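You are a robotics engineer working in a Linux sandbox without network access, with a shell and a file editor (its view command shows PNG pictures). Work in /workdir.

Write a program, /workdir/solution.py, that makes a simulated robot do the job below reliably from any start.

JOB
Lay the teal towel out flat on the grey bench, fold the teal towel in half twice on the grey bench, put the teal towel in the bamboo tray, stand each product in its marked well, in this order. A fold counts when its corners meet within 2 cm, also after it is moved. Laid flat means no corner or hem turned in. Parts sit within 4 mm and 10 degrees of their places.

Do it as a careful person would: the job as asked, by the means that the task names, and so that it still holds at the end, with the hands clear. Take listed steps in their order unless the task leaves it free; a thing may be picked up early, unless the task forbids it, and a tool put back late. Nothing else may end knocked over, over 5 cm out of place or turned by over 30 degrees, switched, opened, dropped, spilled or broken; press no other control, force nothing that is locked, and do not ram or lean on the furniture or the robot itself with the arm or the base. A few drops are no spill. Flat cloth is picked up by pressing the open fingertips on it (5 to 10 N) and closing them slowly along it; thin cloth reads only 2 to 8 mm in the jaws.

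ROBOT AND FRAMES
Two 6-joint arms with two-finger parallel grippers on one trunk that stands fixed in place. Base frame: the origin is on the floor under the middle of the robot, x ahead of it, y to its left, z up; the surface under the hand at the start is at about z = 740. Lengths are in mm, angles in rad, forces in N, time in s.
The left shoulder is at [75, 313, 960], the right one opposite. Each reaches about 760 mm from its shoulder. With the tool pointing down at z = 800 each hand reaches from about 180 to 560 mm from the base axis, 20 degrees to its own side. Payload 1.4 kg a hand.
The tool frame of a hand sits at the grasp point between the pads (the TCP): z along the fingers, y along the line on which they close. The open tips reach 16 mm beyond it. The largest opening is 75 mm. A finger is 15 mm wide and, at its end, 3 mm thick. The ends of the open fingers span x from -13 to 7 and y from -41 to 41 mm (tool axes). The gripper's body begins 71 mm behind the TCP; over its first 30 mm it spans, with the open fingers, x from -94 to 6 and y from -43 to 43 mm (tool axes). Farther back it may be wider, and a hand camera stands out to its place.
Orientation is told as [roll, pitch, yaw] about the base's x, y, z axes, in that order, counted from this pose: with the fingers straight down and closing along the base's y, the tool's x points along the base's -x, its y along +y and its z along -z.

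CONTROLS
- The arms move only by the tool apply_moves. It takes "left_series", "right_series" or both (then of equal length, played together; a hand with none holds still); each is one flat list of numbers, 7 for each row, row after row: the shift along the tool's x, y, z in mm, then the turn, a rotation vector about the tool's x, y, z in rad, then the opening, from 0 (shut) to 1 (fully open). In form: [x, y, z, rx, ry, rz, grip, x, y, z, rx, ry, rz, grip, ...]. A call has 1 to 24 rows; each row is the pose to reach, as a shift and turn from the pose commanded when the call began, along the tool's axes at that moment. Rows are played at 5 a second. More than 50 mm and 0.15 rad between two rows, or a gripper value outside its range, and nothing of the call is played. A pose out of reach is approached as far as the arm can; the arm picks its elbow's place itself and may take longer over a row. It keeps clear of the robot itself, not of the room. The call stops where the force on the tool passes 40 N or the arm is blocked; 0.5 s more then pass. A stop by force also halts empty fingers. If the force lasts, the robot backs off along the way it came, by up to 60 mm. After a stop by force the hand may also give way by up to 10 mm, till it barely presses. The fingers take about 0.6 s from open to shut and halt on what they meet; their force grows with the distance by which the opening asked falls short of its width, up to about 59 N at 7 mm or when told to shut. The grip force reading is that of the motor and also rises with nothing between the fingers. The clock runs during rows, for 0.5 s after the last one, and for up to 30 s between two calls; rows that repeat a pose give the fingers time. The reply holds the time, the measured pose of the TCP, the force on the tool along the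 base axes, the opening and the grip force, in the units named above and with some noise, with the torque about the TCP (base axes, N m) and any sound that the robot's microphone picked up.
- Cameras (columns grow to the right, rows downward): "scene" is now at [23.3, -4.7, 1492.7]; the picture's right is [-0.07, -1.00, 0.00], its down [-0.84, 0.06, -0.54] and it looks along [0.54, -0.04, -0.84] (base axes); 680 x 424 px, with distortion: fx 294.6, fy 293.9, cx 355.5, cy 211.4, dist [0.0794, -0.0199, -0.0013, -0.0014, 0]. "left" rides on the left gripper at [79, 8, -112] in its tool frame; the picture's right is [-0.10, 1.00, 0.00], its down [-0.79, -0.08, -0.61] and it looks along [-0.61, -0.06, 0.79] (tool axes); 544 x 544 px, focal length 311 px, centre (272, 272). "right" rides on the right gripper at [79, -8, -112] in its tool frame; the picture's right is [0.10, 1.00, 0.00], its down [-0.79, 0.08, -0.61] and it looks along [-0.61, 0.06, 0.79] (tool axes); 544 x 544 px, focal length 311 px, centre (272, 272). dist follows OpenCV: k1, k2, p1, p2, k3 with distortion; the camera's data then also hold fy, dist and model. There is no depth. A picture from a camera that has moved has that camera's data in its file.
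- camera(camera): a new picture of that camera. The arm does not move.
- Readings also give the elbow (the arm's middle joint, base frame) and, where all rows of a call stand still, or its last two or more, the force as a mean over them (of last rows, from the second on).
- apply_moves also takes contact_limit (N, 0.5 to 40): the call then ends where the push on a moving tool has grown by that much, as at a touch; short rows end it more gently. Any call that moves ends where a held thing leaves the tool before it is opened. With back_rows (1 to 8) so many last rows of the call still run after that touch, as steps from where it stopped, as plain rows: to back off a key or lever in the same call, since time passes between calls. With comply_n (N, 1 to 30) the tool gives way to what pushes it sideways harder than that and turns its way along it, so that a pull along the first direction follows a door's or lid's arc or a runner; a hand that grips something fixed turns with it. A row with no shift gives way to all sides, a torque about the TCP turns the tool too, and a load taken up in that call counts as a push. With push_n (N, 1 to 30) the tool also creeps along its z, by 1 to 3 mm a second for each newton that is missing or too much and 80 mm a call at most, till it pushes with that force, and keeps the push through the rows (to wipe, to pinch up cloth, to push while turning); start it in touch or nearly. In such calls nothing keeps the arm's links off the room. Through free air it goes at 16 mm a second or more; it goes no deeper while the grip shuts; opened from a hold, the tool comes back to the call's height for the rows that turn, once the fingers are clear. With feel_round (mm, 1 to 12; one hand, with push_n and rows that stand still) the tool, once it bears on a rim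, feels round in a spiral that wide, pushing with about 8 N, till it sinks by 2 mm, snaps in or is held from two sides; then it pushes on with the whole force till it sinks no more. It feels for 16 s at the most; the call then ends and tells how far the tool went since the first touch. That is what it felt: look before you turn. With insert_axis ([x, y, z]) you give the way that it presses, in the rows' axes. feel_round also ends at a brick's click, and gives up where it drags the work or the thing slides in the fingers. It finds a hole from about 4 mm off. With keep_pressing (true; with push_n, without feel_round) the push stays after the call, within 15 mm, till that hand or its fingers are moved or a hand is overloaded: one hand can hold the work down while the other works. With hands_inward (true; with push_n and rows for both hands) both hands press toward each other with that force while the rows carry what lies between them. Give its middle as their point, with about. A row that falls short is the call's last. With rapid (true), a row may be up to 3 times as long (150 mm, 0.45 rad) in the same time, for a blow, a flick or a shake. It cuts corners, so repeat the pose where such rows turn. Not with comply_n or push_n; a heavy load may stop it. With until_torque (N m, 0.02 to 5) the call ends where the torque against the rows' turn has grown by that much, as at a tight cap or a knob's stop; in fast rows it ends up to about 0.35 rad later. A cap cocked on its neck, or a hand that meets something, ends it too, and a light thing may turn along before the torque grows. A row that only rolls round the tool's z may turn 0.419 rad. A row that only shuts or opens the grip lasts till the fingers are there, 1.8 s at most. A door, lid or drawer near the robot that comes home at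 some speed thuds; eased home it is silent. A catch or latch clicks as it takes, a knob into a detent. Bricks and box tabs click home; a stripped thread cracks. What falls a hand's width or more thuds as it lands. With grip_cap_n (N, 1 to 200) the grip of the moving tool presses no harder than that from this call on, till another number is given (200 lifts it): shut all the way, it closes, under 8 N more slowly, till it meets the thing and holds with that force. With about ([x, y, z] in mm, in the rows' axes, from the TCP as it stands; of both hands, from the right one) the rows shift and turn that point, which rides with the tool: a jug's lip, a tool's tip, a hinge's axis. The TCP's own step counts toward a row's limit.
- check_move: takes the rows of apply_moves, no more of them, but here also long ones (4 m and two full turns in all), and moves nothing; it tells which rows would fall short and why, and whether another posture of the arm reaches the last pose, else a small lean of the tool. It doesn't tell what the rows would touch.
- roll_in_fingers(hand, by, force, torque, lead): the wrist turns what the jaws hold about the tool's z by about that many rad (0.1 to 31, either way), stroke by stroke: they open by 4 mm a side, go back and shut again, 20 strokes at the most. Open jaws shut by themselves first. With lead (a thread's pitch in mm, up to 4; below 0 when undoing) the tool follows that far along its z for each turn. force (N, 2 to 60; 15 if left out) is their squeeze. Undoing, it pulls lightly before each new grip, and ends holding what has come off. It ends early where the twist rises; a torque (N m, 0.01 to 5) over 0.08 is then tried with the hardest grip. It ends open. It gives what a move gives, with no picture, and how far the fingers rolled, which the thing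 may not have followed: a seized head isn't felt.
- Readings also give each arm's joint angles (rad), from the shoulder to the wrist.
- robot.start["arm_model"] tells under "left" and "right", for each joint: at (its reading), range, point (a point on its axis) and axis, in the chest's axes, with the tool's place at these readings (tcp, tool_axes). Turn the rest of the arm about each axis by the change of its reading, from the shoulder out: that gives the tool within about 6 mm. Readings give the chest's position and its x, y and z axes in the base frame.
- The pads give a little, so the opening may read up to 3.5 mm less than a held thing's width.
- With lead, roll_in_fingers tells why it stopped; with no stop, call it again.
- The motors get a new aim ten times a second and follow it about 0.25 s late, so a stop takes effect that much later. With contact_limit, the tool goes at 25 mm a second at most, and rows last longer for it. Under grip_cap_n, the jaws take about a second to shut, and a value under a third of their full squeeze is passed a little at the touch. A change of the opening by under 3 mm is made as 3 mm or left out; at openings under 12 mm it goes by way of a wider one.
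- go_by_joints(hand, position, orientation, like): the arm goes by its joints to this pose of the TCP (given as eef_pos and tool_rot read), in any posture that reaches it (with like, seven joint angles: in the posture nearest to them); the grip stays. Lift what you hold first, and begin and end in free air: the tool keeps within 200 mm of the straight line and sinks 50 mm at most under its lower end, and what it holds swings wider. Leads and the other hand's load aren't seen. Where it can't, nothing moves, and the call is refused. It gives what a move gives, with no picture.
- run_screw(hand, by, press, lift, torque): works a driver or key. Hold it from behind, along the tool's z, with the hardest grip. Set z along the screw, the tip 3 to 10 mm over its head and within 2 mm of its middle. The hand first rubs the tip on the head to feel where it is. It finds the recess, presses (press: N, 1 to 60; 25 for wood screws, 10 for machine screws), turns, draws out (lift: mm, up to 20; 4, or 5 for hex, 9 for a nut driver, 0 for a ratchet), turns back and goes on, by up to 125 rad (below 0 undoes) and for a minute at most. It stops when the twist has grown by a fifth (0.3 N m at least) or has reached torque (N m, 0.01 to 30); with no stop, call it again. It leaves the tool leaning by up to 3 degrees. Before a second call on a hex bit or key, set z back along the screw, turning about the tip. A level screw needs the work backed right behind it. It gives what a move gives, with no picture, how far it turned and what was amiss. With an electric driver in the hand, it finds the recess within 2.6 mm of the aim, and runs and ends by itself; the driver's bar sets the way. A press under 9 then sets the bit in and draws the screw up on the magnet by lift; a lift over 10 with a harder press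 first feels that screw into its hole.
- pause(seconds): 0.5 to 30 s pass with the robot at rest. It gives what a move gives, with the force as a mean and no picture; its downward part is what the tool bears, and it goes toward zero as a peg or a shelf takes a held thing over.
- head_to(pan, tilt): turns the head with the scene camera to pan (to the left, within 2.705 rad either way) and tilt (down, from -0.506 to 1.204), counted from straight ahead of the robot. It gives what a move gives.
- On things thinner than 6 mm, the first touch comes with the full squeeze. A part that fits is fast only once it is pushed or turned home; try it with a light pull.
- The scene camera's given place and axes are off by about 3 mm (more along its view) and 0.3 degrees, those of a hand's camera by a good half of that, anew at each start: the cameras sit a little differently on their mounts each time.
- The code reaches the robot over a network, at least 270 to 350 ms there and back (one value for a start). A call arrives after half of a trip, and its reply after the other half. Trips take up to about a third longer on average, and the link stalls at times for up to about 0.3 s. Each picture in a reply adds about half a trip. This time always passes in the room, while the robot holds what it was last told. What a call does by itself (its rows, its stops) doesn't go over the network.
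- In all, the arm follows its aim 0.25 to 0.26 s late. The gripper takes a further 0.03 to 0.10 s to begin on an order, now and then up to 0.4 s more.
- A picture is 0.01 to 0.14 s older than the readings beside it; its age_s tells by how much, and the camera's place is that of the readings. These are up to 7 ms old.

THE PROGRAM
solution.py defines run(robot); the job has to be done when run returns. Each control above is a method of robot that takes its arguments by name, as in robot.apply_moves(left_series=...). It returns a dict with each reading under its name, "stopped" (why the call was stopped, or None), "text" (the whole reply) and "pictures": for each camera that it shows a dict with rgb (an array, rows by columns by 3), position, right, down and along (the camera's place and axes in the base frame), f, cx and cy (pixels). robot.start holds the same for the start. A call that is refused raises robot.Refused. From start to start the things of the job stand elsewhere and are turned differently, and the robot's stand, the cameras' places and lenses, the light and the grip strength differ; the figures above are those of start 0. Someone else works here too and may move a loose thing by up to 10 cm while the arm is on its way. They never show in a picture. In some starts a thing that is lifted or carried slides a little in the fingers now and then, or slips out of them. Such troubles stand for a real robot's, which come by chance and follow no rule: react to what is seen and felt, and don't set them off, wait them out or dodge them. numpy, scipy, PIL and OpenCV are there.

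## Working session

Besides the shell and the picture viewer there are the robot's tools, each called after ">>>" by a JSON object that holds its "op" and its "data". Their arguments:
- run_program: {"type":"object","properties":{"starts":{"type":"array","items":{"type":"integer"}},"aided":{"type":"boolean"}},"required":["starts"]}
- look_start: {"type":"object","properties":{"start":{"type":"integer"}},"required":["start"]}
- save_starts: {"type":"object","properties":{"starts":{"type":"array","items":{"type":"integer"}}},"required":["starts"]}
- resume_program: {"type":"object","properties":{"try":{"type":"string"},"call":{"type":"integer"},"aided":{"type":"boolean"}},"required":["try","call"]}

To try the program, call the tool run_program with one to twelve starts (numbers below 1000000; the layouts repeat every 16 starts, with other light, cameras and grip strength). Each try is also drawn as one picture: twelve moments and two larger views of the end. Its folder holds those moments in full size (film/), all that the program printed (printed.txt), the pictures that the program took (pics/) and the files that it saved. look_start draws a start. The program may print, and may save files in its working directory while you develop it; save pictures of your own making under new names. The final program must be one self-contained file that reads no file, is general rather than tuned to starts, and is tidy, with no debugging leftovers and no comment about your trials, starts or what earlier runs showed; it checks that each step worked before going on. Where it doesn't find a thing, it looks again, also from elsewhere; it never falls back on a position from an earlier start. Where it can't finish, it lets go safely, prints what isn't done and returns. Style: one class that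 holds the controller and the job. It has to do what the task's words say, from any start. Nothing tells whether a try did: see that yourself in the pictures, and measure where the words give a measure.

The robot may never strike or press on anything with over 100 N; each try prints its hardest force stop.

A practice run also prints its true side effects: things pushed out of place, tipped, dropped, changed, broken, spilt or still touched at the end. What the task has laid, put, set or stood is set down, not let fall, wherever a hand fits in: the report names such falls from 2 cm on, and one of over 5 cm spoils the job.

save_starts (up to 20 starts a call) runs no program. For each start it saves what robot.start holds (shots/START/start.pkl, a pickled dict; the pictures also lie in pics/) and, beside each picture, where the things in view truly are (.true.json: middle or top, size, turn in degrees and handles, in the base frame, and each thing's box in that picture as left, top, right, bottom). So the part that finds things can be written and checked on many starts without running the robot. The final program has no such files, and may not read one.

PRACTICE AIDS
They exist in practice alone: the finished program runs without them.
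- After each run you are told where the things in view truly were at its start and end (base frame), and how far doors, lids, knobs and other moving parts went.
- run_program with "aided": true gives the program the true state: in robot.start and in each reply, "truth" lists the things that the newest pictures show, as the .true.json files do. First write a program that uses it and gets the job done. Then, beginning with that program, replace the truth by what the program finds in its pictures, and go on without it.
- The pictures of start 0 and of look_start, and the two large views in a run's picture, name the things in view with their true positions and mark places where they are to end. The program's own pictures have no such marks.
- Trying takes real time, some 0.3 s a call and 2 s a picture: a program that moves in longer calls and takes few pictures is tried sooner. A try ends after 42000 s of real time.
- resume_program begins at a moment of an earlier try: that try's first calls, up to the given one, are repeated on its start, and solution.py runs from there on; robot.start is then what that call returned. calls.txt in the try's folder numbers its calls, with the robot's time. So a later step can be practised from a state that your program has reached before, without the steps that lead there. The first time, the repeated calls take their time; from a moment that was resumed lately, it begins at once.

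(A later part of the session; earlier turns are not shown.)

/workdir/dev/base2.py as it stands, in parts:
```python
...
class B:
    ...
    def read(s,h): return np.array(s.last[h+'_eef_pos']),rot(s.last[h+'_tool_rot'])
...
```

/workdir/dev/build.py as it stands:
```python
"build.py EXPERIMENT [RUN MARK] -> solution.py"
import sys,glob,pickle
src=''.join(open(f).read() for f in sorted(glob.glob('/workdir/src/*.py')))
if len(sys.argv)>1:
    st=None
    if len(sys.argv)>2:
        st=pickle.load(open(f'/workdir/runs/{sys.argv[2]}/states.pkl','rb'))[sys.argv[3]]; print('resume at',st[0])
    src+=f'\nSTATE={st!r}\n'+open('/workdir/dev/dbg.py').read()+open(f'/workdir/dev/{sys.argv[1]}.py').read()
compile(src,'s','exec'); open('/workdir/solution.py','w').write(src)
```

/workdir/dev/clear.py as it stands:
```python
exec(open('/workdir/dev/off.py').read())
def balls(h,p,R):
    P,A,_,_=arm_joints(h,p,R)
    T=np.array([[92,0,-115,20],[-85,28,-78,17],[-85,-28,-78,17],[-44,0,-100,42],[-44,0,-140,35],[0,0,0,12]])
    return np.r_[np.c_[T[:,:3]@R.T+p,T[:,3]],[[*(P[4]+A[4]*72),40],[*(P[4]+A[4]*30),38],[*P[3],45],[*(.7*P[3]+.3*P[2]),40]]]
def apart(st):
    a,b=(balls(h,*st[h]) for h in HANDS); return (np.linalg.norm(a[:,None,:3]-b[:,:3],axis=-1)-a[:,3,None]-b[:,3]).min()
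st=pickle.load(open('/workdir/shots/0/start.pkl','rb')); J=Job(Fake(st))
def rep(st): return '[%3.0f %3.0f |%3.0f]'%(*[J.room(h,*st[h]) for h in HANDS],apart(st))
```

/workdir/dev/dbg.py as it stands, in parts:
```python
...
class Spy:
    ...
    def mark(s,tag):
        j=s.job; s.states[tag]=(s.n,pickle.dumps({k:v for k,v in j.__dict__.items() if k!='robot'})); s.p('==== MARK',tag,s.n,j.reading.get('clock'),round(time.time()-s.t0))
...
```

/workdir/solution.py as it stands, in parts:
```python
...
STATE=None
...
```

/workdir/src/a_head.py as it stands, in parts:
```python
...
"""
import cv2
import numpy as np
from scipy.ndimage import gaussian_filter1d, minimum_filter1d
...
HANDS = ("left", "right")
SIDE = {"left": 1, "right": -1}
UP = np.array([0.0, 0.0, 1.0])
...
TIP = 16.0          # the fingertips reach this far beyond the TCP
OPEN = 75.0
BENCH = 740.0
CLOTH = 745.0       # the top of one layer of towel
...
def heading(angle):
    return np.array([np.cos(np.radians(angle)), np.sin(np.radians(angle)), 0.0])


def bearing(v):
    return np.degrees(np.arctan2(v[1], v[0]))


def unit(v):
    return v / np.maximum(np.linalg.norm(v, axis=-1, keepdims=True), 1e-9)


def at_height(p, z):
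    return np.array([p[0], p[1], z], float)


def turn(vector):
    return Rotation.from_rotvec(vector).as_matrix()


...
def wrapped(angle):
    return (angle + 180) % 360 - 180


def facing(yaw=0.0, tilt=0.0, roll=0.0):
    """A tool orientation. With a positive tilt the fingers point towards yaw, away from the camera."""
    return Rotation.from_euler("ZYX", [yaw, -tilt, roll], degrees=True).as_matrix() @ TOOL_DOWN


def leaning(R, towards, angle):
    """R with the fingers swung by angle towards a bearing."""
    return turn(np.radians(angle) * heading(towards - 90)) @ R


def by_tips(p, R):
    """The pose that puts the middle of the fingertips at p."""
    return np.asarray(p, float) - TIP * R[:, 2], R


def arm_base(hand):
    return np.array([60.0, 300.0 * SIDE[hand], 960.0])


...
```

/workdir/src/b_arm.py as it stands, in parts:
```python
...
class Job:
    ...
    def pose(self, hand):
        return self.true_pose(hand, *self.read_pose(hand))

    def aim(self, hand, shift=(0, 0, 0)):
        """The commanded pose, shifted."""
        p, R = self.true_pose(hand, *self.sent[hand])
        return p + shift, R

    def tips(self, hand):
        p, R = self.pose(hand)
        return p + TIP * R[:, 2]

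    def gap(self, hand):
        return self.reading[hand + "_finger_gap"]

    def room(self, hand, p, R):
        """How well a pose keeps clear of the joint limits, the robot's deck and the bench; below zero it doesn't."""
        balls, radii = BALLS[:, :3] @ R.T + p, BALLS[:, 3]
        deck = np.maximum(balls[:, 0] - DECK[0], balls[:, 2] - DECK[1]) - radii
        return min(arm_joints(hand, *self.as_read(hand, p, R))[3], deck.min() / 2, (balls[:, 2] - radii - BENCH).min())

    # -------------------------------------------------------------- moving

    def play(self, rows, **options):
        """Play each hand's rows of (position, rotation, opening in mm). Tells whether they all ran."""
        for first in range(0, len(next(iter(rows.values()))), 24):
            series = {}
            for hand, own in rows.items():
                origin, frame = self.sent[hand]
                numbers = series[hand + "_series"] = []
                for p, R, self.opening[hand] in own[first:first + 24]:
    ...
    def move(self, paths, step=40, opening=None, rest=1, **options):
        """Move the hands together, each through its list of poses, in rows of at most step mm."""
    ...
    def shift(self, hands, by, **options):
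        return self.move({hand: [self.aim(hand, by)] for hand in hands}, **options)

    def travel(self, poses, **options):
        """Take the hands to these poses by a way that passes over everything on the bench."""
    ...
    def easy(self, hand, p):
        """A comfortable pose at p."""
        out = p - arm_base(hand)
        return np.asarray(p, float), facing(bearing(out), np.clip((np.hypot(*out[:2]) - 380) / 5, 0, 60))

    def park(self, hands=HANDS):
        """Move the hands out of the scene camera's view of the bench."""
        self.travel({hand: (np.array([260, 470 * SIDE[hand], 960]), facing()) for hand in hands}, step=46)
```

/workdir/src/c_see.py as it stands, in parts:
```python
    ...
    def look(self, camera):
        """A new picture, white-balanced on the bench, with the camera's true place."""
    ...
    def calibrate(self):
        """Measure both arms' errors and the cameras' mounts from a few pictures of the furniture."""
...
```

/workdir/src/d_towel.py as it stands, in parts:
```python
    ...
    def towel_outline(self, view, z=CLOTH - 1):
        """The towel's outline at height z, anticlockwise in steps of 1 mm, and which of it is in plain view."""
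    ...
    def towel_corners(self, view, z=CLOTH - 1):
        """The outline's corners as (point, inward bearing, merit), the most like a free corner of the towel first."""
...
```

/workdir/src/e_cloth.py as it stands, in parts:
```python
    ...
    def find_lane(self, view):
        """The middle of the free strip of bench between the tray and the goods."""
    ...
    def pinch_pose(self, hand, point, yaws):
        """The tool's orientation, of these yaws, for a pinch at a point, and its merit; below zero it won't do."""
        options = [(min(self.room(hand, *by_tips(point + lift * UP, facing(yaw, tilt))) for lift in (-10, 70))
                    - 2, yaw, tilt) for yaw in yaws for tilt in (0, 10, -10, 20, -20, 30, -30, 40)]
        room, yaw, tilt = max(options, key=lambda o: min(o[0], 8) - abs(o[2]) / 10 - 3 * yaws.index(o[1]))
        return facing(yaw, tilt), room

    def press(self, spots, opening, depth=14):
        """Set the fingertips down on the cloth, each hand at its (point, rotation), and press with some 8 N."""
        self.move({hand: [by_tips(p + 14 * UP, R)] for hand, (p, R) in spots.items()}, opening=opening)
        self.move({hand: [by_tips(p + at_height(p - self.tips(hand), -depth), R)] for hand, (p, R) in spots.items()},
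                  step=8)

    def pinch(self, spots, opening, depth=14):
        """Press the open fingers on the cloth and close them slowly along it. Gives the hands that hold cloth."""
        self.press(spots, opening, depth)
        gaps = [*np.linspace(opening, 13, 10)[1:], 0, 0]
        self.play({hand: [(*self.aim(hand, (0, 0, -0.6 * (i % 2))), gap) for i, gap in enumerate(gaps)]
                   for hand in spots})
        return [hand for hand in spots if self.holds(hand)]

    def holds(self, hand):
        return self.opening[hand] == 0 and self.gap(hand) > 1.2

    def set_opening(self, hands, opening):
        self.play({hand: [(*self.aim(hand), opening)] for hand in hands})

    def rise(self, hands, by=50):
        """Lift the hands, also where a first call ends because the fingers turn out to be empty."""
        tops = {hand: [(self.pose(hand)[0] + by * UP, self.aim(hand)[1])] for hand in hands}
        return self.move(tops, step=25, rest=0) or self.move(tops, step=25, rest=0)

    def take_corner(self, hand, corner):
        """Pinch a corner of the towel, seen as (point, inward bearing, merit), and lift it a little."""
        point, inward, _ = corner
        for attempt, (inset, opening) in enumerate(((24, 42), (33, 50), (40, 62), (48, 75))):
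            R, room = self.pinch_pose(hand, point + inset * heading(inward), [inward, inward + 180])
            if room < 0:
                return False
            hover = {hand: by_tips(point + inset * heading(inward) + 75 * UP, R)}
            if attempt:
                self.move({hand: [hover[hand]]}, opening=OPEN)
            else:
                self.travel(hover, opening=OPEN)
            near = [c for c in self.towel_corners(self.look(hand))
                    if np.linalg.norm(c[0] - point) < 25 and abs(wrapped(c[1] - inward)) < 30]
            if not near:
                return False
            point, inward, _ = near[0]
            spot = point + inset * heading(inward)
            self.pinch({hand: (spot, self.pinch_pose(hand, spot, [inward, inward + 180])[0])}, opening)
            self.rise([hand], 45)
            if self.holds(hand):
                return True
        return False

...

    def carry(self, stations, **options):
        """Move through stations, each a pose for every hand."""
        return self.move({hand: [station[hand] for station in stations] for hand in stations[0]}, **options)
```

```bash
cd /workdir && cat dev/x2.py dev/off.py tmp/t19.py dev/lay.py; ls runs | tail -20; ls runs/021_start3; python3 dev/grid.py 021 2,4,5 6 280
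```

```text
def main(j,s):
    j.park(); rng=np.random.default_rng(int(abs(s.start['left_eef_pos'][0])*10)); out=[]
    def ask(T):
        a={}
        for h in T:
            p0,F=j.sent[h]; a[h+'_series']=[float(v) for p,R in T[h] for v in[*((p-p0)@F),*rotvec(F.T@R),.3]]
        try: t=s.r.check_move(**a)['text']
        except Exception as e: t='REF '+str(e)
        out.append((T,t))
    n=0
    while n<220:
        C=np.array([rng.uniform(230,480),rng.uniform(-100,60),rng.choice([760,760,830,930])]); th=rng.uniform(-60,60); d=heading(90+th); T={}
        for h in HANDS:
            R=leaning(leaning(facing(th-SIDE[h]*rng.uniform(30,100)),th-90*SIDE[h],rng.uniform(-10,30)),th,rng.uniform(-25,35))
            T[h]=[(C+d*SIDE[h]*w,R) for w in np.linspace(190,30,21)]
        if min(j.room(h,*T[h][i]) for h in HANDS for i in(0,10,20))>3: ask(T); n+=1
    n=0
    while n<120:
        h=HANDS[n%2]; y=rng.uniform(-100,480)*SIDE[h]; z=rng.choice([760,760,830,900]); R=facing(bearing(np.array([200,y-300*SIDE[h]]))+rng.uniform(-100,100),rng.uniform(-20,45),rng.uniform(-20,20))
        T={h:[(np.array([x,y,z]),R) for x in np.linspace(370,170,21)]}
        if min(arm_joints(h,*T[h][i])[3] for i in(0,10,20))>3: ask(T); n+=1
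    pickle.dump(out,open('chk.pkl','wb'))
"offline access to logged pictures"
import pickle,sys,glob,time,os
import numpy as np
np.set_printoptions(suppress=True,linewidth=200,precision=2)
exec(''.join(open(f).read() for f in sorted(glob.glob('/workdir/src/*.py'))))
class Fake:
    def __init__(s,st): s.start=st
    def camera(s,camera): return s.nxt
def views_of(run,job=None):
    st,log=pickle.load(open(f'/workdir/runs/{run}/log.pkl','rb')); f=Fake(st); j=job or Job(f if 'left_eef_pos' in st else Fake(next(q[2] for q in log if 'left_eef_pos' in q[2]))); j.robot=f; V=[]; T={}
    for i,(n,k,r,*_) in enumerate(log):
        if 'left_eef_pos' in r: j.reading=r
        if n=='camera':
            f.nxt=r; v=j.look(k['camera']); v['n']=i+1; v['truth']={t['name']:t for t in r.get('truth',[])}; V.append(v); T.update(v['truth'])
    return j,V,T
def show(v,k=1):
    im=(v['rgb'][...,::-1]*190).clip(0,255).astype('u1')
    return cv2.resize(im,None,fx=k,fy=k,interpolation=cv2.INTER_CUBIC) if k!=1 else im.copy()
def sheet(ims,W=4,f='/workdir/tmp/a.png',S=None):
    if S: ims=[cv2.resize(i,(S,S*i.shape[0]//i.shape[1]),interpolation=cv2.INTER_AREA) for i in ims]
    h=max(i.shape[0] for i in ims); w=max(i.shape[1] for i in ims)
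    ims=[cv2.copyMakeBorder(i,0,h-i.shape[0],0,w-i.shape[1],0) for i in ims]
    while len(ims)%W: ims.append(ims[0]*0)
    cv2.imwrite(f,np.vstack([np.hstack(ims[i:i+W]) for i in range(0,len(ims),W)]))
exec(open('dev/clear.py').read())
def bar(C,half,th,z,lean,reach,twist=0):
    return {h:by_tips(at_height(C,z)+half*SIDE[h]*heading(th+90),leaning(leaning(facing(th-90*SIDE[h]+twist*(h=='left')),th-90*SIDE[h],lean),th,reach)) for h in HANDS}
print('flat end')
for lane in(-93,60):
    for x,r in((250,-8),(262,-8),(250,-15)): print(lane,x,r,rep({h:by_tips((x,lane+125*SIDE[h],745),leaning(leaning(facing(-y*SIDE[h]),-90*SIDE[h],15),0,r)) for h,y in(('left',0),('right',50))}),end=' ')
    print(rep({h:by_tips((525,lane+125*SIDE[h],1045),leaning(leaning(facing(-y*SIDE[h]),-90*SIDE[h],15),0,38)) for h,y in(('left',0),('right',50))}))
    print(' smooth',*[rep({h:by_tips((x,lane+140*SIDE[h],735),leaning(leaning(facing(-60*SIDE[h]),-90*SIDE[h],10),0,r)) for h in HANDS}) for x,r in((215,-8),(250,-8),(490,20),(530,25))])
print('fold1')
for th in(-50,-60):
  for lane in(-93,-30,60):
    for lean in(0,12):
      D=np.array([350,lane+10,0]); n=heading(th)
      print(th,lane,lean,rep(bar((358,lane),146,0,740,lean,0)),*[rep(bar(D+n*a,146,th,z,lean,r,tw)) for a,z,r,tw in((165,925,30,0),(130,880,30,0),(70,810,25,4),(25,765,20,8),(0,750,20,10))],end=' f2 ')
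      M=D+n*78; print(*[rep(bar(M,62,th+90,740,l,0)) for l in(30,)],*[rep(bar((x,lane-20),62,0,z,30,r)) for x,z,r in((470,925,30),(310,755,20))])
import json,glob,numpy as np
def things(s):
    f=glob.glob(f'/workdir/shots/{s}/pics/*scene*.true.json')[0]
    T={}
    for f in glob.glob(f'/workdir/shots/{s}/pics/*.true.json'):
        for t in json.load(open(f))['things']: T[t['name']]=t
    if 'facial tray' in T: t=T['facial tray']; T['bamboo tray']=dict(centre=t['top'],size=[240,240],yaw=t['yaw'])
    return T
def poly(t):
    a=np.radians(t['yaw']); R=np.array([[np.cos(a),-np.sin(a)],[np.sin(a),np.cos(a)]])
    return np.array([[1,1],[-1,1],[-1,-1],[1,-1]])*np.array(t['size'][:2])/2@R.T+t['centre'][:2]
018_start11
018_start13
018_start3
018_start7
019_start0
019_start1
019_start10
019_start11
019_start13
019_start3
019_start7
019_start9
020_start0
020_start1
021_start0
021_start11
021_start13
021_start3
021_start7
021_start9
calls.txt
film
film.png
log.pkl
out.txt
pics
printed.txt
solution.py
states.pkl
```

View /workdir/tmp/a.png

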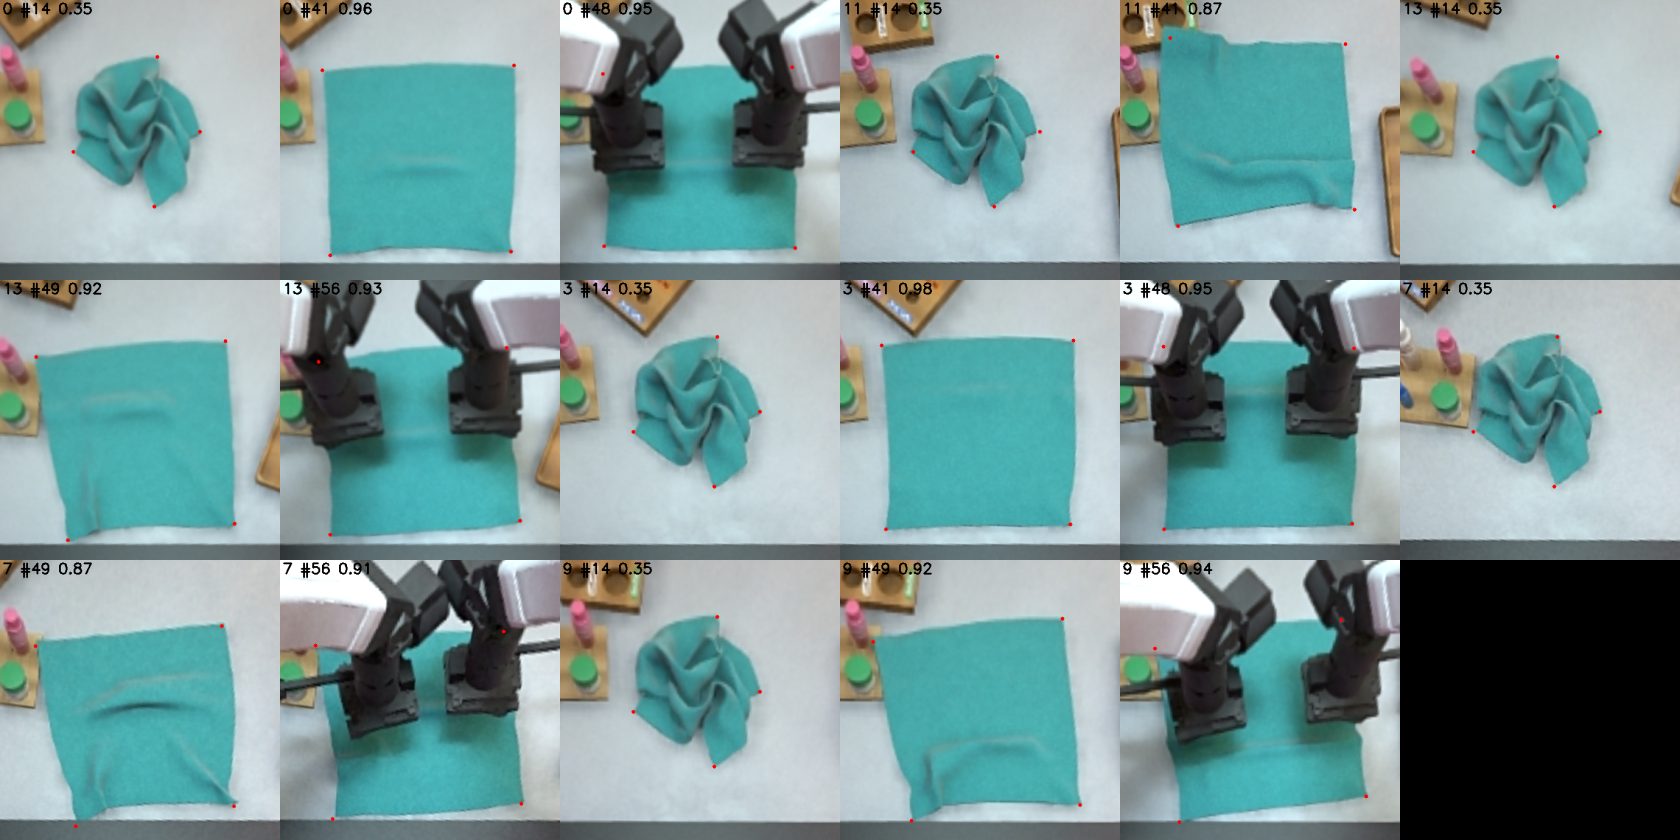

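View /workdir/start0/pics/000_scene.png

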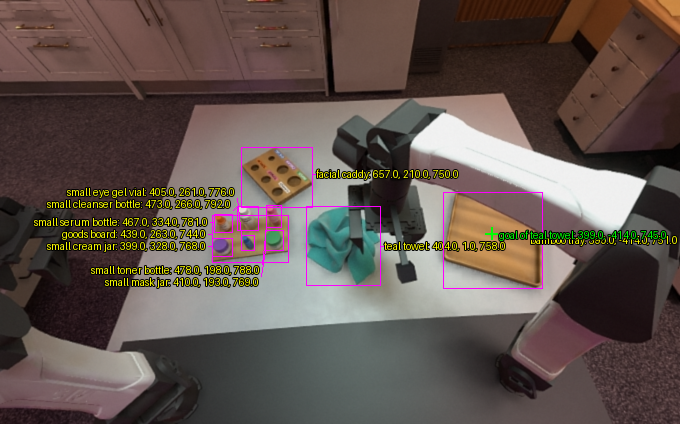

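```bash
cd /workdir && python3 - <<'E'
s=open('src/e_cloth.py').read()
a=s.index('    def pinch(self'); b=s.index('    def holds(')
s=s[:a]+'''    def pinch(self, spots, opening, depth=14):
        """Press the open fingers on the cloth and close them slowly along it."""
        self.press(spots, opening, depth)
        pressed = {hand: self.aim(hand) for hand in spots}
        for _ in range(4):
            gaps = {hand: [*np.linspace(self.opening[hand], min(13, self.opening[hand]), 10)[1:], 0, 0] for hand in spots}
            if self.play({hand: [(p - 0.6 * (i % 2) * UP, R, gap) for i, gap in enumerate(gaps[hand])]
                          for hand, (p, R) in pressed.items()}):
                break
            self.opening.update({hand: self.gap(hand) * (self.gap(hand) > 13) for hand in spots})
            self.move({hand: [pose] for hand, pose in pressed.items()}, step=8)

'''+s[b:]
a=s.index('    def take_corner(')
s=s[:a]+'''    def carry(self, stations, **options):
        """Move through stations, each a pose for every hand. Tells whether the hands still hold the cloth."""
        self.move({hand: [station[hand] for station in stations] for hand in stations[0]}, **options)
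        return all(self.holds(hand) for hand in stations[0])

    def let_go(self, hands=HANDS, opening=45):
        self.set_opening(hands, opening)
        self.rise(hands, 60)
        self.park(hands)

    def take_corner(self, hand, corner, grips):
        """Pinch a corner, seen as (point, inward bearing, merit), and lift it a little. Gives the grip that held."""
        point, inward, _ = corner
        for attempt, (inset, aside, twist, opening) in enumerate(grips):
            def spot():
                place = point + inset * heading(inward) - aside * SIDE[hand] * heading(inward + 90)
                return place, *self.pinch_pose(hand, place, [inward + twist * SIDE[hand]])

            place, R, room = spot()
            if room < 0:
                continue
            if self.pose(hand)[0][2] < 830:
                self.move({hand: [by_tips(place + 75 * UP, R)]}, opening=OPEN)
            else:
                self.travel({hand: by_tips(place + 75 * UP, R)}, opening=OPEN)
            near = [c for c in self.towel_corners(self.look(hand))
                    if np.linalg.norm(c[0] - point) < 25 and abs(wrapped(c[1] - inward)) < 30]
            if not near:
                return None
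            point, inward, _ = near[0]
            self.pinch({hand: spot()[:2]}, opening)
            self.rise([hand], 45)
            if self.holds(hand):
                return twist
        return None

    def spread(self):
        """Take the towel by two corners, let it hang and lay it down again."""
        corners = self.towel_corners(self.look("scene"))
        twists = {"right": self.take_corner("right", corners[0], [(24, 0, 0, 42), (33, 0, 0, 50), (40, 0, 0, 62)])}
        if twists["right"] is None:
            return False
        self.move({"right": [self.easy("right", (300, self.lane - 110, 860)),
                             (np.array([300, self.lane - 175, 810]), facing(60, 25))]}, step=30)
        corners = self.towel_corners(self.look("scene"))
        twists["left"] = self.take_corner("left", min(corners, key=lambda c: c[0][0] / 10 - c[2]),
                                          [(28, 14, 45, 42), (33, 17, 45, 50), (38, 0, 0, 58)])
        if twists["left"] is None:
            return False
        half = min(130, np.linalg.norm(self.tips("left") - self.tips("right")) / 2 - 3)

        def hem(x, z, reach):
            return {hand: by_tips((x, self.lane + half * SIDE[hand], z),
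                                  leaning(leaning(facing((twists[hand] * 0.9 - 52) * SIDE[hand]), -90 * SIDE[hand], 17), 0, reach))
                    for hand in HANDS}

        ok = (self.carry([hem(330, 880, 10), hem(450, 1025, 25), hem(530, 1045, 38)], step=30)
              and self.carry([hem(440, 890, 20), hem(325, 778, 5), hem(275, 757, -5), hem(250, 753, -12)], step=20))
        if ok:
            self.shift(HANDS, (0, 0, -12))
        self.let_go()
        return ok

    def towel_quad(self, view, z=CLOTH - 1):
        """The four corners of the towel's outline (near right, far right, far left, near left) and its area."""
        outline, _ = self.towel_outline(view, z)
        (_, _), _, angle = cv2.minAreaRect(outline[:, :2].astype("f4"))
        angle = (angle + 45) % 90 - 45
        quad = np.array([outline[(outline @ heading(angle + a)).argmax()] for a in (-135, -45, 45, 135)])
        return quad, cv2.contourArea(outline[:, :2].astype("f4"))

    def smooth(self, quad):
        """Draw the two near corners towards the robot and apart, with the shut fingers pressing on them."""
        spots, ends = {}, {}
        for hand, corner in (("right", quad[0]), ("left", quad[3])):
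            R = leaning(leaning(facing(-60 * SIDE[hand]), -90 * SIDE[hand], 10), 0, -8)
            spots[hand] = corner + 28 * unit(quad.mean(0) - corner), R
            ends[hand] = by_tips((220, self.lane + 141 * SIDE[hand], CLOTH - 13), R)
        self.travel({hand: by_tips(p + 50 * UP, R) for hand, (p, R) in spots.items()}, opening=0)
        self.press(spots, 0, 12)
        self.move({hand: [pose] for hand, pose in ends.items()}, step=10)
        self.rise(HANDS, 60)
        self.park()

    def bar(self, middle, half, angle, lean=0, reach=0):
        """Poses that put the hands to the left and right of middle, as seen along the bearing angle. The fingers
        close along that bearing; they lean towards each other by lean and along the bearing by reach."""
        return {hand: by_tips(middle + half * SIDE[hand] * heading(angle + 90),
                              leaning(facing(angle - 90 * SIDE[hand], lean), angle, reach)) for hand in HANDS}

    def fold(self, quad, z, inset, opening, lean, crease, angle, length=157):
        """Take the towel by the middles of its left and right edges, and lay it down doubled."""
        middles = {"right": quad[:2].mean(0), "left": quad[2:].mean(0)}
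        along = bearing(middles["left"] - middles["right"]) - 90
        middle, half = at_height(quad.mean(0), z), np.linalg.norm(middles["left"] - middles["right"]) / 2 - inset
        self.travel(self.bar(middle + 70 * UP, half, along, lean), opening=opening)
        for hand in HANDS:
            self.look(hand)
        self.pinch({hand: (p + TIP * R[:, 2], R) for hand, (p, R) in self.bar(middle, half, along, lean).items()}, opening)
        self.rise(HANDS, 30)

        def station(out, height, reach):
            return self.bar(at_height(crease, BENCH + height) + out * heading(angle), half - 2, angle, lean, reach)

        ok = self.carry([self.bar(at_height(middle, 930), half - 2, along, lean, 10), station(length - 5, 185, 28)], step=20, rest=4)
        self.look("scene")
        ok = ok and self.carry([station(length - 32, 138, 28), station(68, 68, 25), station(24, 26, 20), station(0, z - BENCH + 5, 20)], step=15)
        self.let_go(HANDS, 30)
        return ok
'''
open('src/e_cloth.py','w').write(s)
E
cat > dev/x3.py <<'E'
def tw(j,s,tag):
    v=j.look('scene'); t=s.truth['teal towel']; c=np.array(t['own_corners']); q,a=j.towel_quad(v); s.mark(tag)
    D=np.linalg.norm(c[:,None,:2]-c[:,:2],axis=-1)[np.triu_indices(4,1)]
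    print(tag,t['lies_open'],round(a/315**2,2),np.sort(D).astype(int)[:(0 if tag[0]=='s' else 2 if tag=='f1' else 6)],t['top_z'],end=' | '); return q
def main(j,s):
    if not STATE:
        s.p('cal',j.calibrate().round(2).tolist(),j.things); j.park(); j.lane=j.find_lane(j.look('scene')); s.p('lane',j.lane); s.mark('cal')
    if not j.spread(): tw(j,s,'sfail'); return
    q=tw(j,s,'spread'); j.smooth(q); q=tw(j,s,'smooth')
    ok=j.fold(q,744,12,42,0,(375,j.lane+60),-55); q=tw(j,s,'f1')
    if not ok: return
    ok=j.fold(q,748,16,50,30,(320,j.lane-20),0); q=tw(j,s,'f2')
E
cat > tmp/t20.py <<'E'
exec(open('dev/clear.py').read())
for lane in(-93,-30,60):
    def hem(x,z,reach,half=128,tw={'left':45,'right':0}):
        return {hand: by_tips((x, lane + half * SIDE[hand], z), leaning(leaning(facing((tw[hand] * 0.9 - 52) * SIDE[hand]), -90 * SIDE[hand], 17), 0, reach)) for hand in HANDS}
    print(lane,*[rep(hem(*a)) for a in((330,880,10),(450,1025,25),(530,1045,38),(440,890,20),(325,778,5),(275,757,-5),(250,753,-12),(250,741,-12))])
    for th in(-50,-55):
        D=np.array([375,lane+60,740.]); print('  f1',th,*[rep(J.bar(D+h*UP+o*heading(th),144,th,0,r)) for o,h,r in((152,185,28),(125,138,28),(68,68,25),(24,26,20),(0,9,20))],rep(J.bar(D+78*heading(th),62,th+90,30)),rep(J.bar(D+78*heading(th)+190*UP,62,th+90,30,10)))
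    D=np.array([320,lane-20,740.]); print('  f2',*[rep(J.bar(D+h*UP+o*heading(0),60,0,30,r)) for o,h,r in((152,185,28),(125,138,28),(68,68,25),(24,26,20),(0,9,20))])
E
python3 tmp/t20.py; python3 dev/build.py x3
```

```text
-93 [ 49  44 |160] [ 14  28 |160] [  7  28 |160] [ 38  52 |160] [ 25  42 |160] [ 10  26 |160] [  6  21 |160] [  6  21 |160]
  f1 -50 [ -4  32 | 57] [ 11  40 | 56] [ 14  21 | 55] [ 12   3 | 56] [ 11  -5 | 58] [ 47  -0 | 37] [ 34  -3 | 37]
  f1 -55 [ -7  28 | 54] [  8  36 | 53] [  9  21 | 55] [  7   2 | 58] [  6  -6 | 60] [ 47   5 | 37] [ 35   2 | 37]
  f2 [ 35  40 | 33] [ 49  41 | 33] [ 54  30 | 33] [ 39  22 | 33] [ 27  16 | 33]
-30 [ 49  44 |160] [ 22  29 |160] [ 15  24 |160] [ 48  53 |160] [ 25  42 |160] [ 10  26 |160] [  6  21 |160] [  6  21 |160]
  f1 -50 [  8  25 | 52] [ 10  32 | 52] [  7  21 | 54] [  5   3 | 58] [  4  -5 | 59] [ 47   8 | 37] [ 50   5 | 37]
  f1 -55 [  5  21 | 51] [  6  29 | 52] [  3  21 | 56] [  0   2 | 60] [ -1  -6 | 62] [ 47  13 | 37] [ 51  12 | 37]
  f2 [ 48  49 | 33] [ 62  51 | 33] [ 49  35 | 33] [ 39  27 | 33] [ 27  22 | 33]
60 [ 46  44 |160] [ 27  19 |160] [ 21  14 |160] [ 51  44 |160] [ 25  42 |160] [ 10  26 |160] [  6  21 |160] [  6  21 |160]
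  f1 -50 [  2  12 | 50] [  0  19 | 51] [ -4  21 | 56] [ -7   3 | 60] [ -9  -5 | 62] [ 45   2 | 37] [ 55   0 | 37]
  f1 -55 [ -2   9 | 50] [ -3  15 | 54] [ -8  21 | 60] [-12   2 | 64] [-14  -6 | 67] [ 45  10 | 37] [ 55   7 | 37]
  f2 [ 50  50 | 33] [ 52  61 | 33] [ 36  47 | 33] [ 28  39 | 33] [ 23  27 | 33]
```

```bash
cd /workdir && python3 - <<'E'
s=open('src/b_arm.py').read()
s=s.replace('''    # -------------------------------------------------------------- moving
''','''    def eased(self, hand, tips, R):
        """The pose with the fingertips at tips and, of the orientations near R that have room, the nearest."""
        out = bearing(np.asarray(tips) - arm_base(hand))
        best = (-np.inf, None)
        for twist, lean in sorted(product((0, 6, -6, 12, -12, 18, -18), (0, 7, -7, 14, -14)), key=np.linalg.norm):
            pose = by_tips(tips, leaning(turn(np.radians(twist) * UP) @ R, out, lean))
            room = self.room(hand, *pose)
            if room > 3:
                return pose
            best = max(best, (room, pose), key=lambda option: option[0])
        return best[1]

    # -------------------------------------------------------------- moving
''')
open('src/b_arm.py','w').write(s)
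s=open('src/a_head.py').read()
s=s.replace('import cv2\n','from itertools import product\n\nimport cv2\n',1)
open('src/a_head.py','w').write(s)
s=open('src/e_cloth.py').read()
s=s.replace('''return {hand: by_tips(middle + half * SIDE[hand] * heading(angle + 90),
                              leaning(''','''return {hand: self.eased(hand, middle + half * SIDE[hand] * heading(angle + 90),
                                 leaning(''')
open('src/e_cloth.py','w').write(s)
E
sed -i 's/for th in(-50,-55)/for th in(-45,-50)/; s/D=np.array(\[375,lane+60/D=np.array([380,lane+55/' tmp/t20.py; python3 tmp/t20.py | grep f1;  sed -i 's/(375,j.lane+60),-55/(380,j.lane+55),-48/' dev/x3.py; python3 dev/build.py x3
```

```text
  f1 -45 [  8  35 | 56] [ 11  44 | 57] [ 18  24 | 56] [ 17  12 | 55] [ 17   3 | 56] [ 47   7 | 32] [ 31   5 | 28]
  f1 -50 [  5  32 | 53] [  8  40 | 56] [ 14  21 | 55] [ 12   5 | 56] [ 11   4 | 36] [ 47   5 | 34] [ 32   3 | 32]
  f1 -45 [  8  28 | 56] [ 14  36 | 55] [ 12  24 | 54] [ 10  12 | 56] [  9   3 | 57] [ 47   9 | 34] [ 46   7 | 29]
  f1 -50 [  5  25 | 53] [ 10  33 | 52] [  8  21 | 54] [  5   5 | 57] [  4   5 | 49] [ 47   7 | 37] [ 47   4 | 37]
  f1 -45 [  6  16 | 50] [  5  23 | 50] [  8  24 | 45] [  5  12 | 50] [  3   3 | 52] [ 46   6 | 36] [ 55   3 | 36]
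  f1 -50 [  9  13 | 42] [  7  20 | 43] [  4  21 | 48] [  7   5 | 49] [  5   4 | 50] [ 46   5 | 34] [ 55   3 | 32]
```

>>> {"op": "run_program", "data": {"starts": [0,3,7,9,13,5], "aided": true}}

```text
start 0: the program ran to its end; ended at 189 s after 72 calls; force stops 0; side effects: none; picture: runs/022_start0/film.png
truly, at the start (base frame, mm): teal towel middle [404.0, 1.0, 758.0], its own corners [[280.0, -23.0, 743.0], [403.0, -98.0, 743.0], [526.0, -28.0, 743.0], [370.0, 110.0, 743.0]], 35% lying open; grey bench top [600.0, -55.0, 740.0], turned -90.0 degrees; facial tray top [399.0, -414.0, 745.0], turned -112.0 degrees; facial caddy middle [657.0, 210.0, 750.0], turned 38.0 degrees; small cleanser bottle middle [473.0, 266.0, 792.0], turned -85.0 degrees; small toner bottle middle [478.0, 198.0, 788.0], turned -85.0 degrees; small serum bottle middle [467.0, 334.0, 781.0], turned -85.0 degrees; small mask jar middle [410.0, 193.0, 769.0], turned -85.0 degrees; small cream jar middle [399.0, 328.0, 768.0], turned -85.0 degrees; small eye gel vial middle [405.0, 261.0, 776.0], turned -85.0 degrees; goods board middle [439.0, 263.0, 744.0], turned -85.0 degrees; bamboo tray middle [399.0, -414.0, 751.0], turned -112.0 degrees
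truly, at the end (base frame, mm): teal towel middle [386.0, -34.0, 760.0], its own corners [[452.0, -50.0, 749.0], [421.0, -114.0, 743.0], [467.0, -108.0, 748.0], [451.0, -97.0, 743.0]], 28% lying open; grey bench top [600.0, -55.0, 740.0], turned -90.0 degrees; facial tray top [399.0, -414.0, 745.0], turned -112.0 degrees; facial caddy middle [657.0, 210.0, 750.0], turned 38.0 degrees; small cleanser bottle middle [473.0, 266.0, 792.0], turned -85.0 degrees; small toner bottle middle [478.0, 198.0, 788.0], turned -85.0 degrees; small serum bottle middle [467.0, 334.0, 781.0], turned -85.0 degrees; small mask jar middle [410.0, 193.0, 769.0], turned -85.0 degrees; small cream jar middle [399.0, 328.0, 768.0], turned -85.0 degrees; small eye gel vial middle [405.0, 261.0, 776.0], turned -85.0 degrees; bamboo tray middle [399.0, -414.0, 751.0], turned -112.0 degrees; goods board middle [439.0, 263.0, 744.0], turned -85.0 degrees
spread 0.93 0.91 [] 759.0 | smooth 0.99 0.98 [] 752.0 | f1 0.51 0.48 [ 24 106] 771.0 | f2 0.28 0.26 [19 34 46 47 59 71] 790.0 |

start 3: the program ran to its end; ended at 176 s after 71 calls; force stops 0; side effects: none; picture: runs/022_start3/film.png
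truly, at the start (base frame, mm): teal towel middle [404.0, 1.0, 758.0], its own corners [[280.0, -23.0, 743.0], [403.0, -98.0, 743.0], [526.0, -28.0, 743.0], [370.0, 110.0, 743.0]], 35% lying open; grey bench top [600.0, -55.0, 740.0], turned -90.0 degrees; facial tray top [434.0, -433.0, 745.0], turned -121.0 degrees; facial caddy middle [641.0, 126.0, 750.0], turned -130.0 degrees; small cleanser bottle middle [475.0, 276.0, 792.0], turned -84.0 degrees; small toner bottle middle [482.0, 208.0, 788.0], turned -84.0 degrees; small serum bottle middle [467.0, 343.0, 781.0], turned -84.0 degrees; small mask jar middle [415.0, 201.0, 769.0], turned -84.0 degrees; small cream jar middle [399.0, 336.0, 768.0], turned -84.0 degrees; small eye gel vial middle [407.0, 268.0, 776.0], turned -84.0 degrees; goods board middle [441.0, 272.0, 744.0], turned -84.0 degrees
truly, at the end (base frame, mm): teal towel middle [393.0, -14.0, 755.0], its own corners [[432.0, -5.0, 743.0], [421.0, -120.0, 744.0], [468.0, -87.0, 743.0], [500.0, -32.0, 759.0]], 30% lying open; grey bench top [600.0, -55.0, 740.0], turned -90.0 degrees; facial tray top [434.0, -433.0, 745.0], turned -121.0 degrees; facial caddy middle [641.0, 126.0, 750.0], turned -130.0 degrees; small cleanser bottle middle [475.0, 276.0, 792.0], turned -84.0 degrees; small toner bottle middle [482.0, 208.0, 788.0], turned -84.0 degrees; small serum bottle middle [467.0, 343.0, 781.0], turned -84.0 degrees; small mask jar middle [415.0, 201.0, 769.0], turned -84.0 degrees; small cream jar middle [399.0, 336.0, 768.0], turned -84.0 degrees; small eye gel vial middle [407.0, 268.0, 776.0], turned -84.0 degrees; bamboo tray middle [434.0, -433.0, 751.0], turned -121.0 degrees; goods board middle [441.0, 272.0, 744.0], turned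 -84.0 degrees
spread 0.95 0.97 [] 766.0 | smooth 0.98 1.0 [] 762.0 | f1 0.52 0.52 [10 19] 766.0 | f2 0.3 0.3 [ 57  63  73  89 115 118] 781.0 |

start 7: the program ran to its end; ended at 188 s after 72 calls; force stops 0; side effects: none; picture: runs/022_start7/film.png
truly, at the start (base frame, mm): teal towel middle [404.0, 1.0, 758.0], its own corners [[280.0, -23.0, 743.0], [403.0, -98.0, 743.0], [526.0, -28.0, 743.0], [370.0, 110.0, 743.0]], 35% lying open; grey bench top [600.0, -55.0, 740.0], turned -90.0 degrees; facial tray top [343.0, -437.0, 745.0], turned -107.0 degrees; facial caddy middle [676.0, 226.0, 750.0], turned -130.0 degrees; small cleanser bottle middle [477.0, 212.0, 792.0], turned -97.0 degrees; small toner bottle middle [470.0, 144.0, 788.0], turned -97.0 degrees; small serum bottle middle [494.0, 355.0, 773.0], turned -131.0 degrees; small mask jar middle [402.0, 152.0, 769.0], turned -97.0 degrees; small cream jar middle [418.0, 287.0, 768.0], turned -97.0 degrees; small eye gel vial middle [410.0, 219.0, 776.0], turned -97.0 degrees; goods board middle [444.0, 216.0, 744.0], turned -97.0 degrees
truly, at the end (base frame, mm): teal towel middle [404.0, -57.0, 756.0], its own corners [[381.0, -33.0, 743.0], [423.0, -156.0, 743.0], [469.0, -157.0, 743.0], [505.0, -39.0, 743.0]], 32% lying open; grey bench top [600.0, -55.0, 740.0], turned -90.0 degrees; facial tray top [343.0, -437.0, 745.0], turned -107.0 degrees; facial caddy middle [676.0, 226.0, 750.0], turned -130.0 degrees; small cleanser bottle middle [477.0, 212.0, 792.0], turned -97.0 degrees; small toner bottle middle [470.0, 144.0, 788.0], turned -97.0 degrees; small serum bottle middle [494.0, 355.0, 773.0], turned -131.0 degrees; small mask jar middle [402.0,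 152.0, 769.0], turned -97.0 degrees; small cream jar middle [418.0, 287.0, 768.0], turned -97.0 degrees; small eye gel vial middle [410.0, 219.0, 776.0], turned -97.0 degrees; bamboo tray middle [343.0, -437.0, 751.0], turned -107.0 degrees; goods board middle [444.0, 216.0, 744.0], turned -97.0 degrees
spread 0.92 0.92 [] 768.0 | smooth 0.98 0.98 [] 751.0 | f1 0.53 0.52 [12 18] 762.0 | f2 0.32 0.3 [ 46 123 124 129 142 152] 788.0 |

start 9: the program ran to its end; ended at 141 s after 57 calls; force stops 0; side effects: none; picture: runs/022_start9/film.png
truly, at the start (base frame, mm): teal towel middle [404.0, -49.0, 758.0], its own corners [[280.0, -73.0, 743.0], [403.0, -148.0, 743.0], [526.0, -78.0, 743.0], [370.0, 60.0, 743.0]], 35% lying open; grey bench top [600.0, -105.0, 740.0], turned -90.0 degrees; facial tray top [383.0, -418.0, 745.0], turned -87.0 degrees; facial caddy middle [637.0, 105.0, 750.0], turned -6.0 degrees; small cleanser bottle middle [482.0, 204.0, 792.0], turned -89.0 degrees; small toner bottle middle [483.0, 136.0, 788.0], turned -89.0 degrees; small serum bottle middle [480.0, 272.0, 781.0], turned -89.0 degrees; small mask jar middle [415.0, 135.0, 769.0], turned -89.0 degrees; small cream jar middle [412.0, 271.0, 768.0], turned -89.0 degrees; small eye gel vial middle [414.0, 203.0, 776.0], turned -89.0 degrees; bamboo tray middle [383.0, -418.0, 751.0], turned -87.0 degrees; goods board middle [448.0, 204.0, 744.0], turned -89.0 degrees
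truly, at the end (base frame, mm): teal towel middle [518.0, -55.0, 754.0], its own corners [[354.0, 27.0, 746.0], [519.0, -96.0, 743.0], [662.0, -60.0, 743.0], [548.0, 10.0, 748.0]], 42% lying open; grey bench top [600.0, -105.0, 740.0], turned -90.0 degrees; facial tray top [383.0, -418.0, 745.0], turned -87.0 degrees; facial caddy middle [637.0, 105.0, 750.0], turned -6.0 degrees; small cleanser bottle middle [482.0, 204.0, 792.0], turned -89.0 degrees; small toner bottle middle [483.0, 136.0, 788.0], turned -89.0 degrees; small serum bottle middle [480.0, 272.0, 781.0], turned -89.0 degrees; small mask jar middle [415.0, 135.0, 769.0], turned -89.0 degrees; small cream jar middle [412.0, 271.0, 768.0], turned -89.0 degrees; small eye gel vial middle [414.0, 203.0, 776.0], turned -89.0 degrees; bamboo tray middle [383.0, -418.0, 751.0], turned -87.0 degrees; goods board middle [448.0, 204.0, 744.0], turned -89.0 degrees
spread 0.96 0.95 [] 764.0 | smooth 0.98 0.98 [] 751.0 | f1 0.42 0.42 [109 133] 787.0 |

start 13: the program ran to its end; ended at 172 s after 70 calls; force stops 0; side effects: none; picture: runs/022_start13/film.png
truly, at the start (base frame, mm): teal towel middle [404.0, 101.0, 758.0], its own corners [[280.0, 77.0, 743.0], [403.0, 2.0, 743.0], [526.0, 72.0, 743.0], [370.0, 210.0, 743.0]], 35% lying open; grey bench top [600.0, 45.0, 740.0], turned -90.0 degrees; facial tray top [360.0, -261.0, 745.0], turned -110.0 degrees; facial caddy middle [668.0, 263.0, 750.0], turned 71.0 degrees; small cleanser bottle middle [466.0, 339.0, 792.0], turned -94.0 degrees; small toner bottle middle [461.0, 271.0, 788.0], turned -94.0 degrees; small serum bottle middle [471.0, 407.0, 781.0], turned -94.0 degrees; small mask jar middle [393.0, 276.0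, 769.0], turned -94.0 degrees; small cream jar middle [373.0, 459.0, 764.0], turned 179.0 degrees; small eye gel vial middle [398.0, 344.0, 776.0], turned -94.0 degrees; bamboo tray middle [360.0, -261.0, 751.0], turned -110.0 degrees; goods board middle [432.0, 341.0, 744.0], turned -94.0 degrees
truly, at the end (base frame, mm): teal towel middle [395.0, 57.0, 755.0], its own corners [[453.0, 1.0, 743.0], [446.0, -5.0, 743.0], [477.0, -25.0, 747.0], [456.0, -23.0, 743.0]], 28% lying open; grey bench top [600.0, 45.0, 740.0], turned -90.0 degrees; facial tray top [360.0, -261.0, 745.0], turned -110.0 degrees; facial caddy middle [668.0, 263.0, 750.0], turned 71.0 degrees; small cleanser bottle middle [466.0, 339.0, 792.0], turned -94.0 degrees; small toner bottle middle [461.0, 271.0, 788.0], turned -94.0 degrees; small serum bottle middle [471.0, 407.0, 781.0], turned -94.0 degrees; small mask jar middle [393.0, 276.0, 769.0], turned -94.0 degrees; small cream jar middle [373.0, 459.0, 764.0], turned 179.0 degrees; small eye gel vial middle [398.0, 344.0, 776.0], turned -94.0 degrees; goods board middle [432.0, 341.0, 744.0], turned -94.0 degrees; bamboo tray middle [360.0, -261.0, 751.0], turned -110.0 degrees
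spread 0.92 0.92 [] 761.0 | smooth 0.99 0.99 [] 751.0 | f1 0.52 0.51 [29 39] 778.0 | f2 0.28 0.27 [ 9 20 21 24 35 36] 782.0 |

start 5: the program ran to its end; ended at 212 s after 80 calls; force stops 0; side effects: none; picture: runs/022_start5/film.png
truly, at the start (base frame, mm): teal towel middle [404.0, 1.0, 758.0], its own corners [[280.0, -23.0, 743.0], [403.0, -98.0, 743.0], [526.0, -28.0, 743.0], [370.0, 110.0, 743.0]], 35% lying open; grey bench top [600.0, -55.0, 740.0], turned -90.0 degrees; facial tray top [400.0, -438.0, 745.0], turned -100.0 degrees; facial caddy middle [677.0, 196.0, 750.0], turned 147.0 degrees; small cleanser bottle middle [485.0, 214.0, 792.0], turned -98.0 degrees; small toner bottle middle [476.0, 147.0, 788.0], turned -98.0 degrees; small serum bottle middle [495.0, 282.0, 781.0], turned -98.0 degrees; small mask jar middle [408.0, 157.0, 769.0], turned -98.0 degrees; small cream jar middle [427.0, 291.0, 768.0], turned -98.0 degrees; small eye gel vial middle [418.0, 224.0, 776.0], turned -98.0 degrees; goods board middle [452.0, 219.0, 744.0], turned -98.0 degrees; bamboo tray middle [400.0, -438.0, 751.0], turned -100.0 degrees
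truly, at the end (base frame, mm): teal towel middle [367.0, -82.0, 751.0], its own corners [[435.0, -246.0, 743.0], [467.0, -196.0, 743.0], [337.0, 69.0, 754.0], [425.0, 67.0, 752.0]], 46% lying open; grey bench top [600.0, -55.0, 740.0], turned -90.0 degrees; facial tray top [400.0, -438.0, 745.0], turned -100.0 degrees; facial caddy middle [677.0, 196.0, 750.0], turned 147.0 degrees; small cleanser bottle middle [485.0, 215.0, 792.0], turned -98.0 degrees; small toner bottle middle [476.0, 147.0, 788.0], turned -98.0 degrees; small serum bottle middle [495.0, 282.0, 781.0], turned -98.0 degrees; small mask jar middle [408.0, 157.0, 769.0], turned -98.0 degrees; small cream jar middle [427.0, 291.0, 768.0], turned -98.0 degrees; small eye gel vial middle [418.0, 224.0, 776.0], turned -98.0 degrees; bamboo tray middle [400.0, -438.0, 751.0], turned -100.0 degrees; goods board middle [452.0, 219.0, 744.0], turned -98.0 degrees
spread 0.78 0.78 [] 776.0 | smooth 0.9 0.9 [] 767.0 | f1 0.36 0.36 [36 52] 779.0 | f2 0.46 0.44 [ 59  88 266 295 313 329] 777.0 |
```

```bash
cd /workdir && python3 dev/grid.py 022 4,5,7,9 8 240
```

```text
(no output)
```

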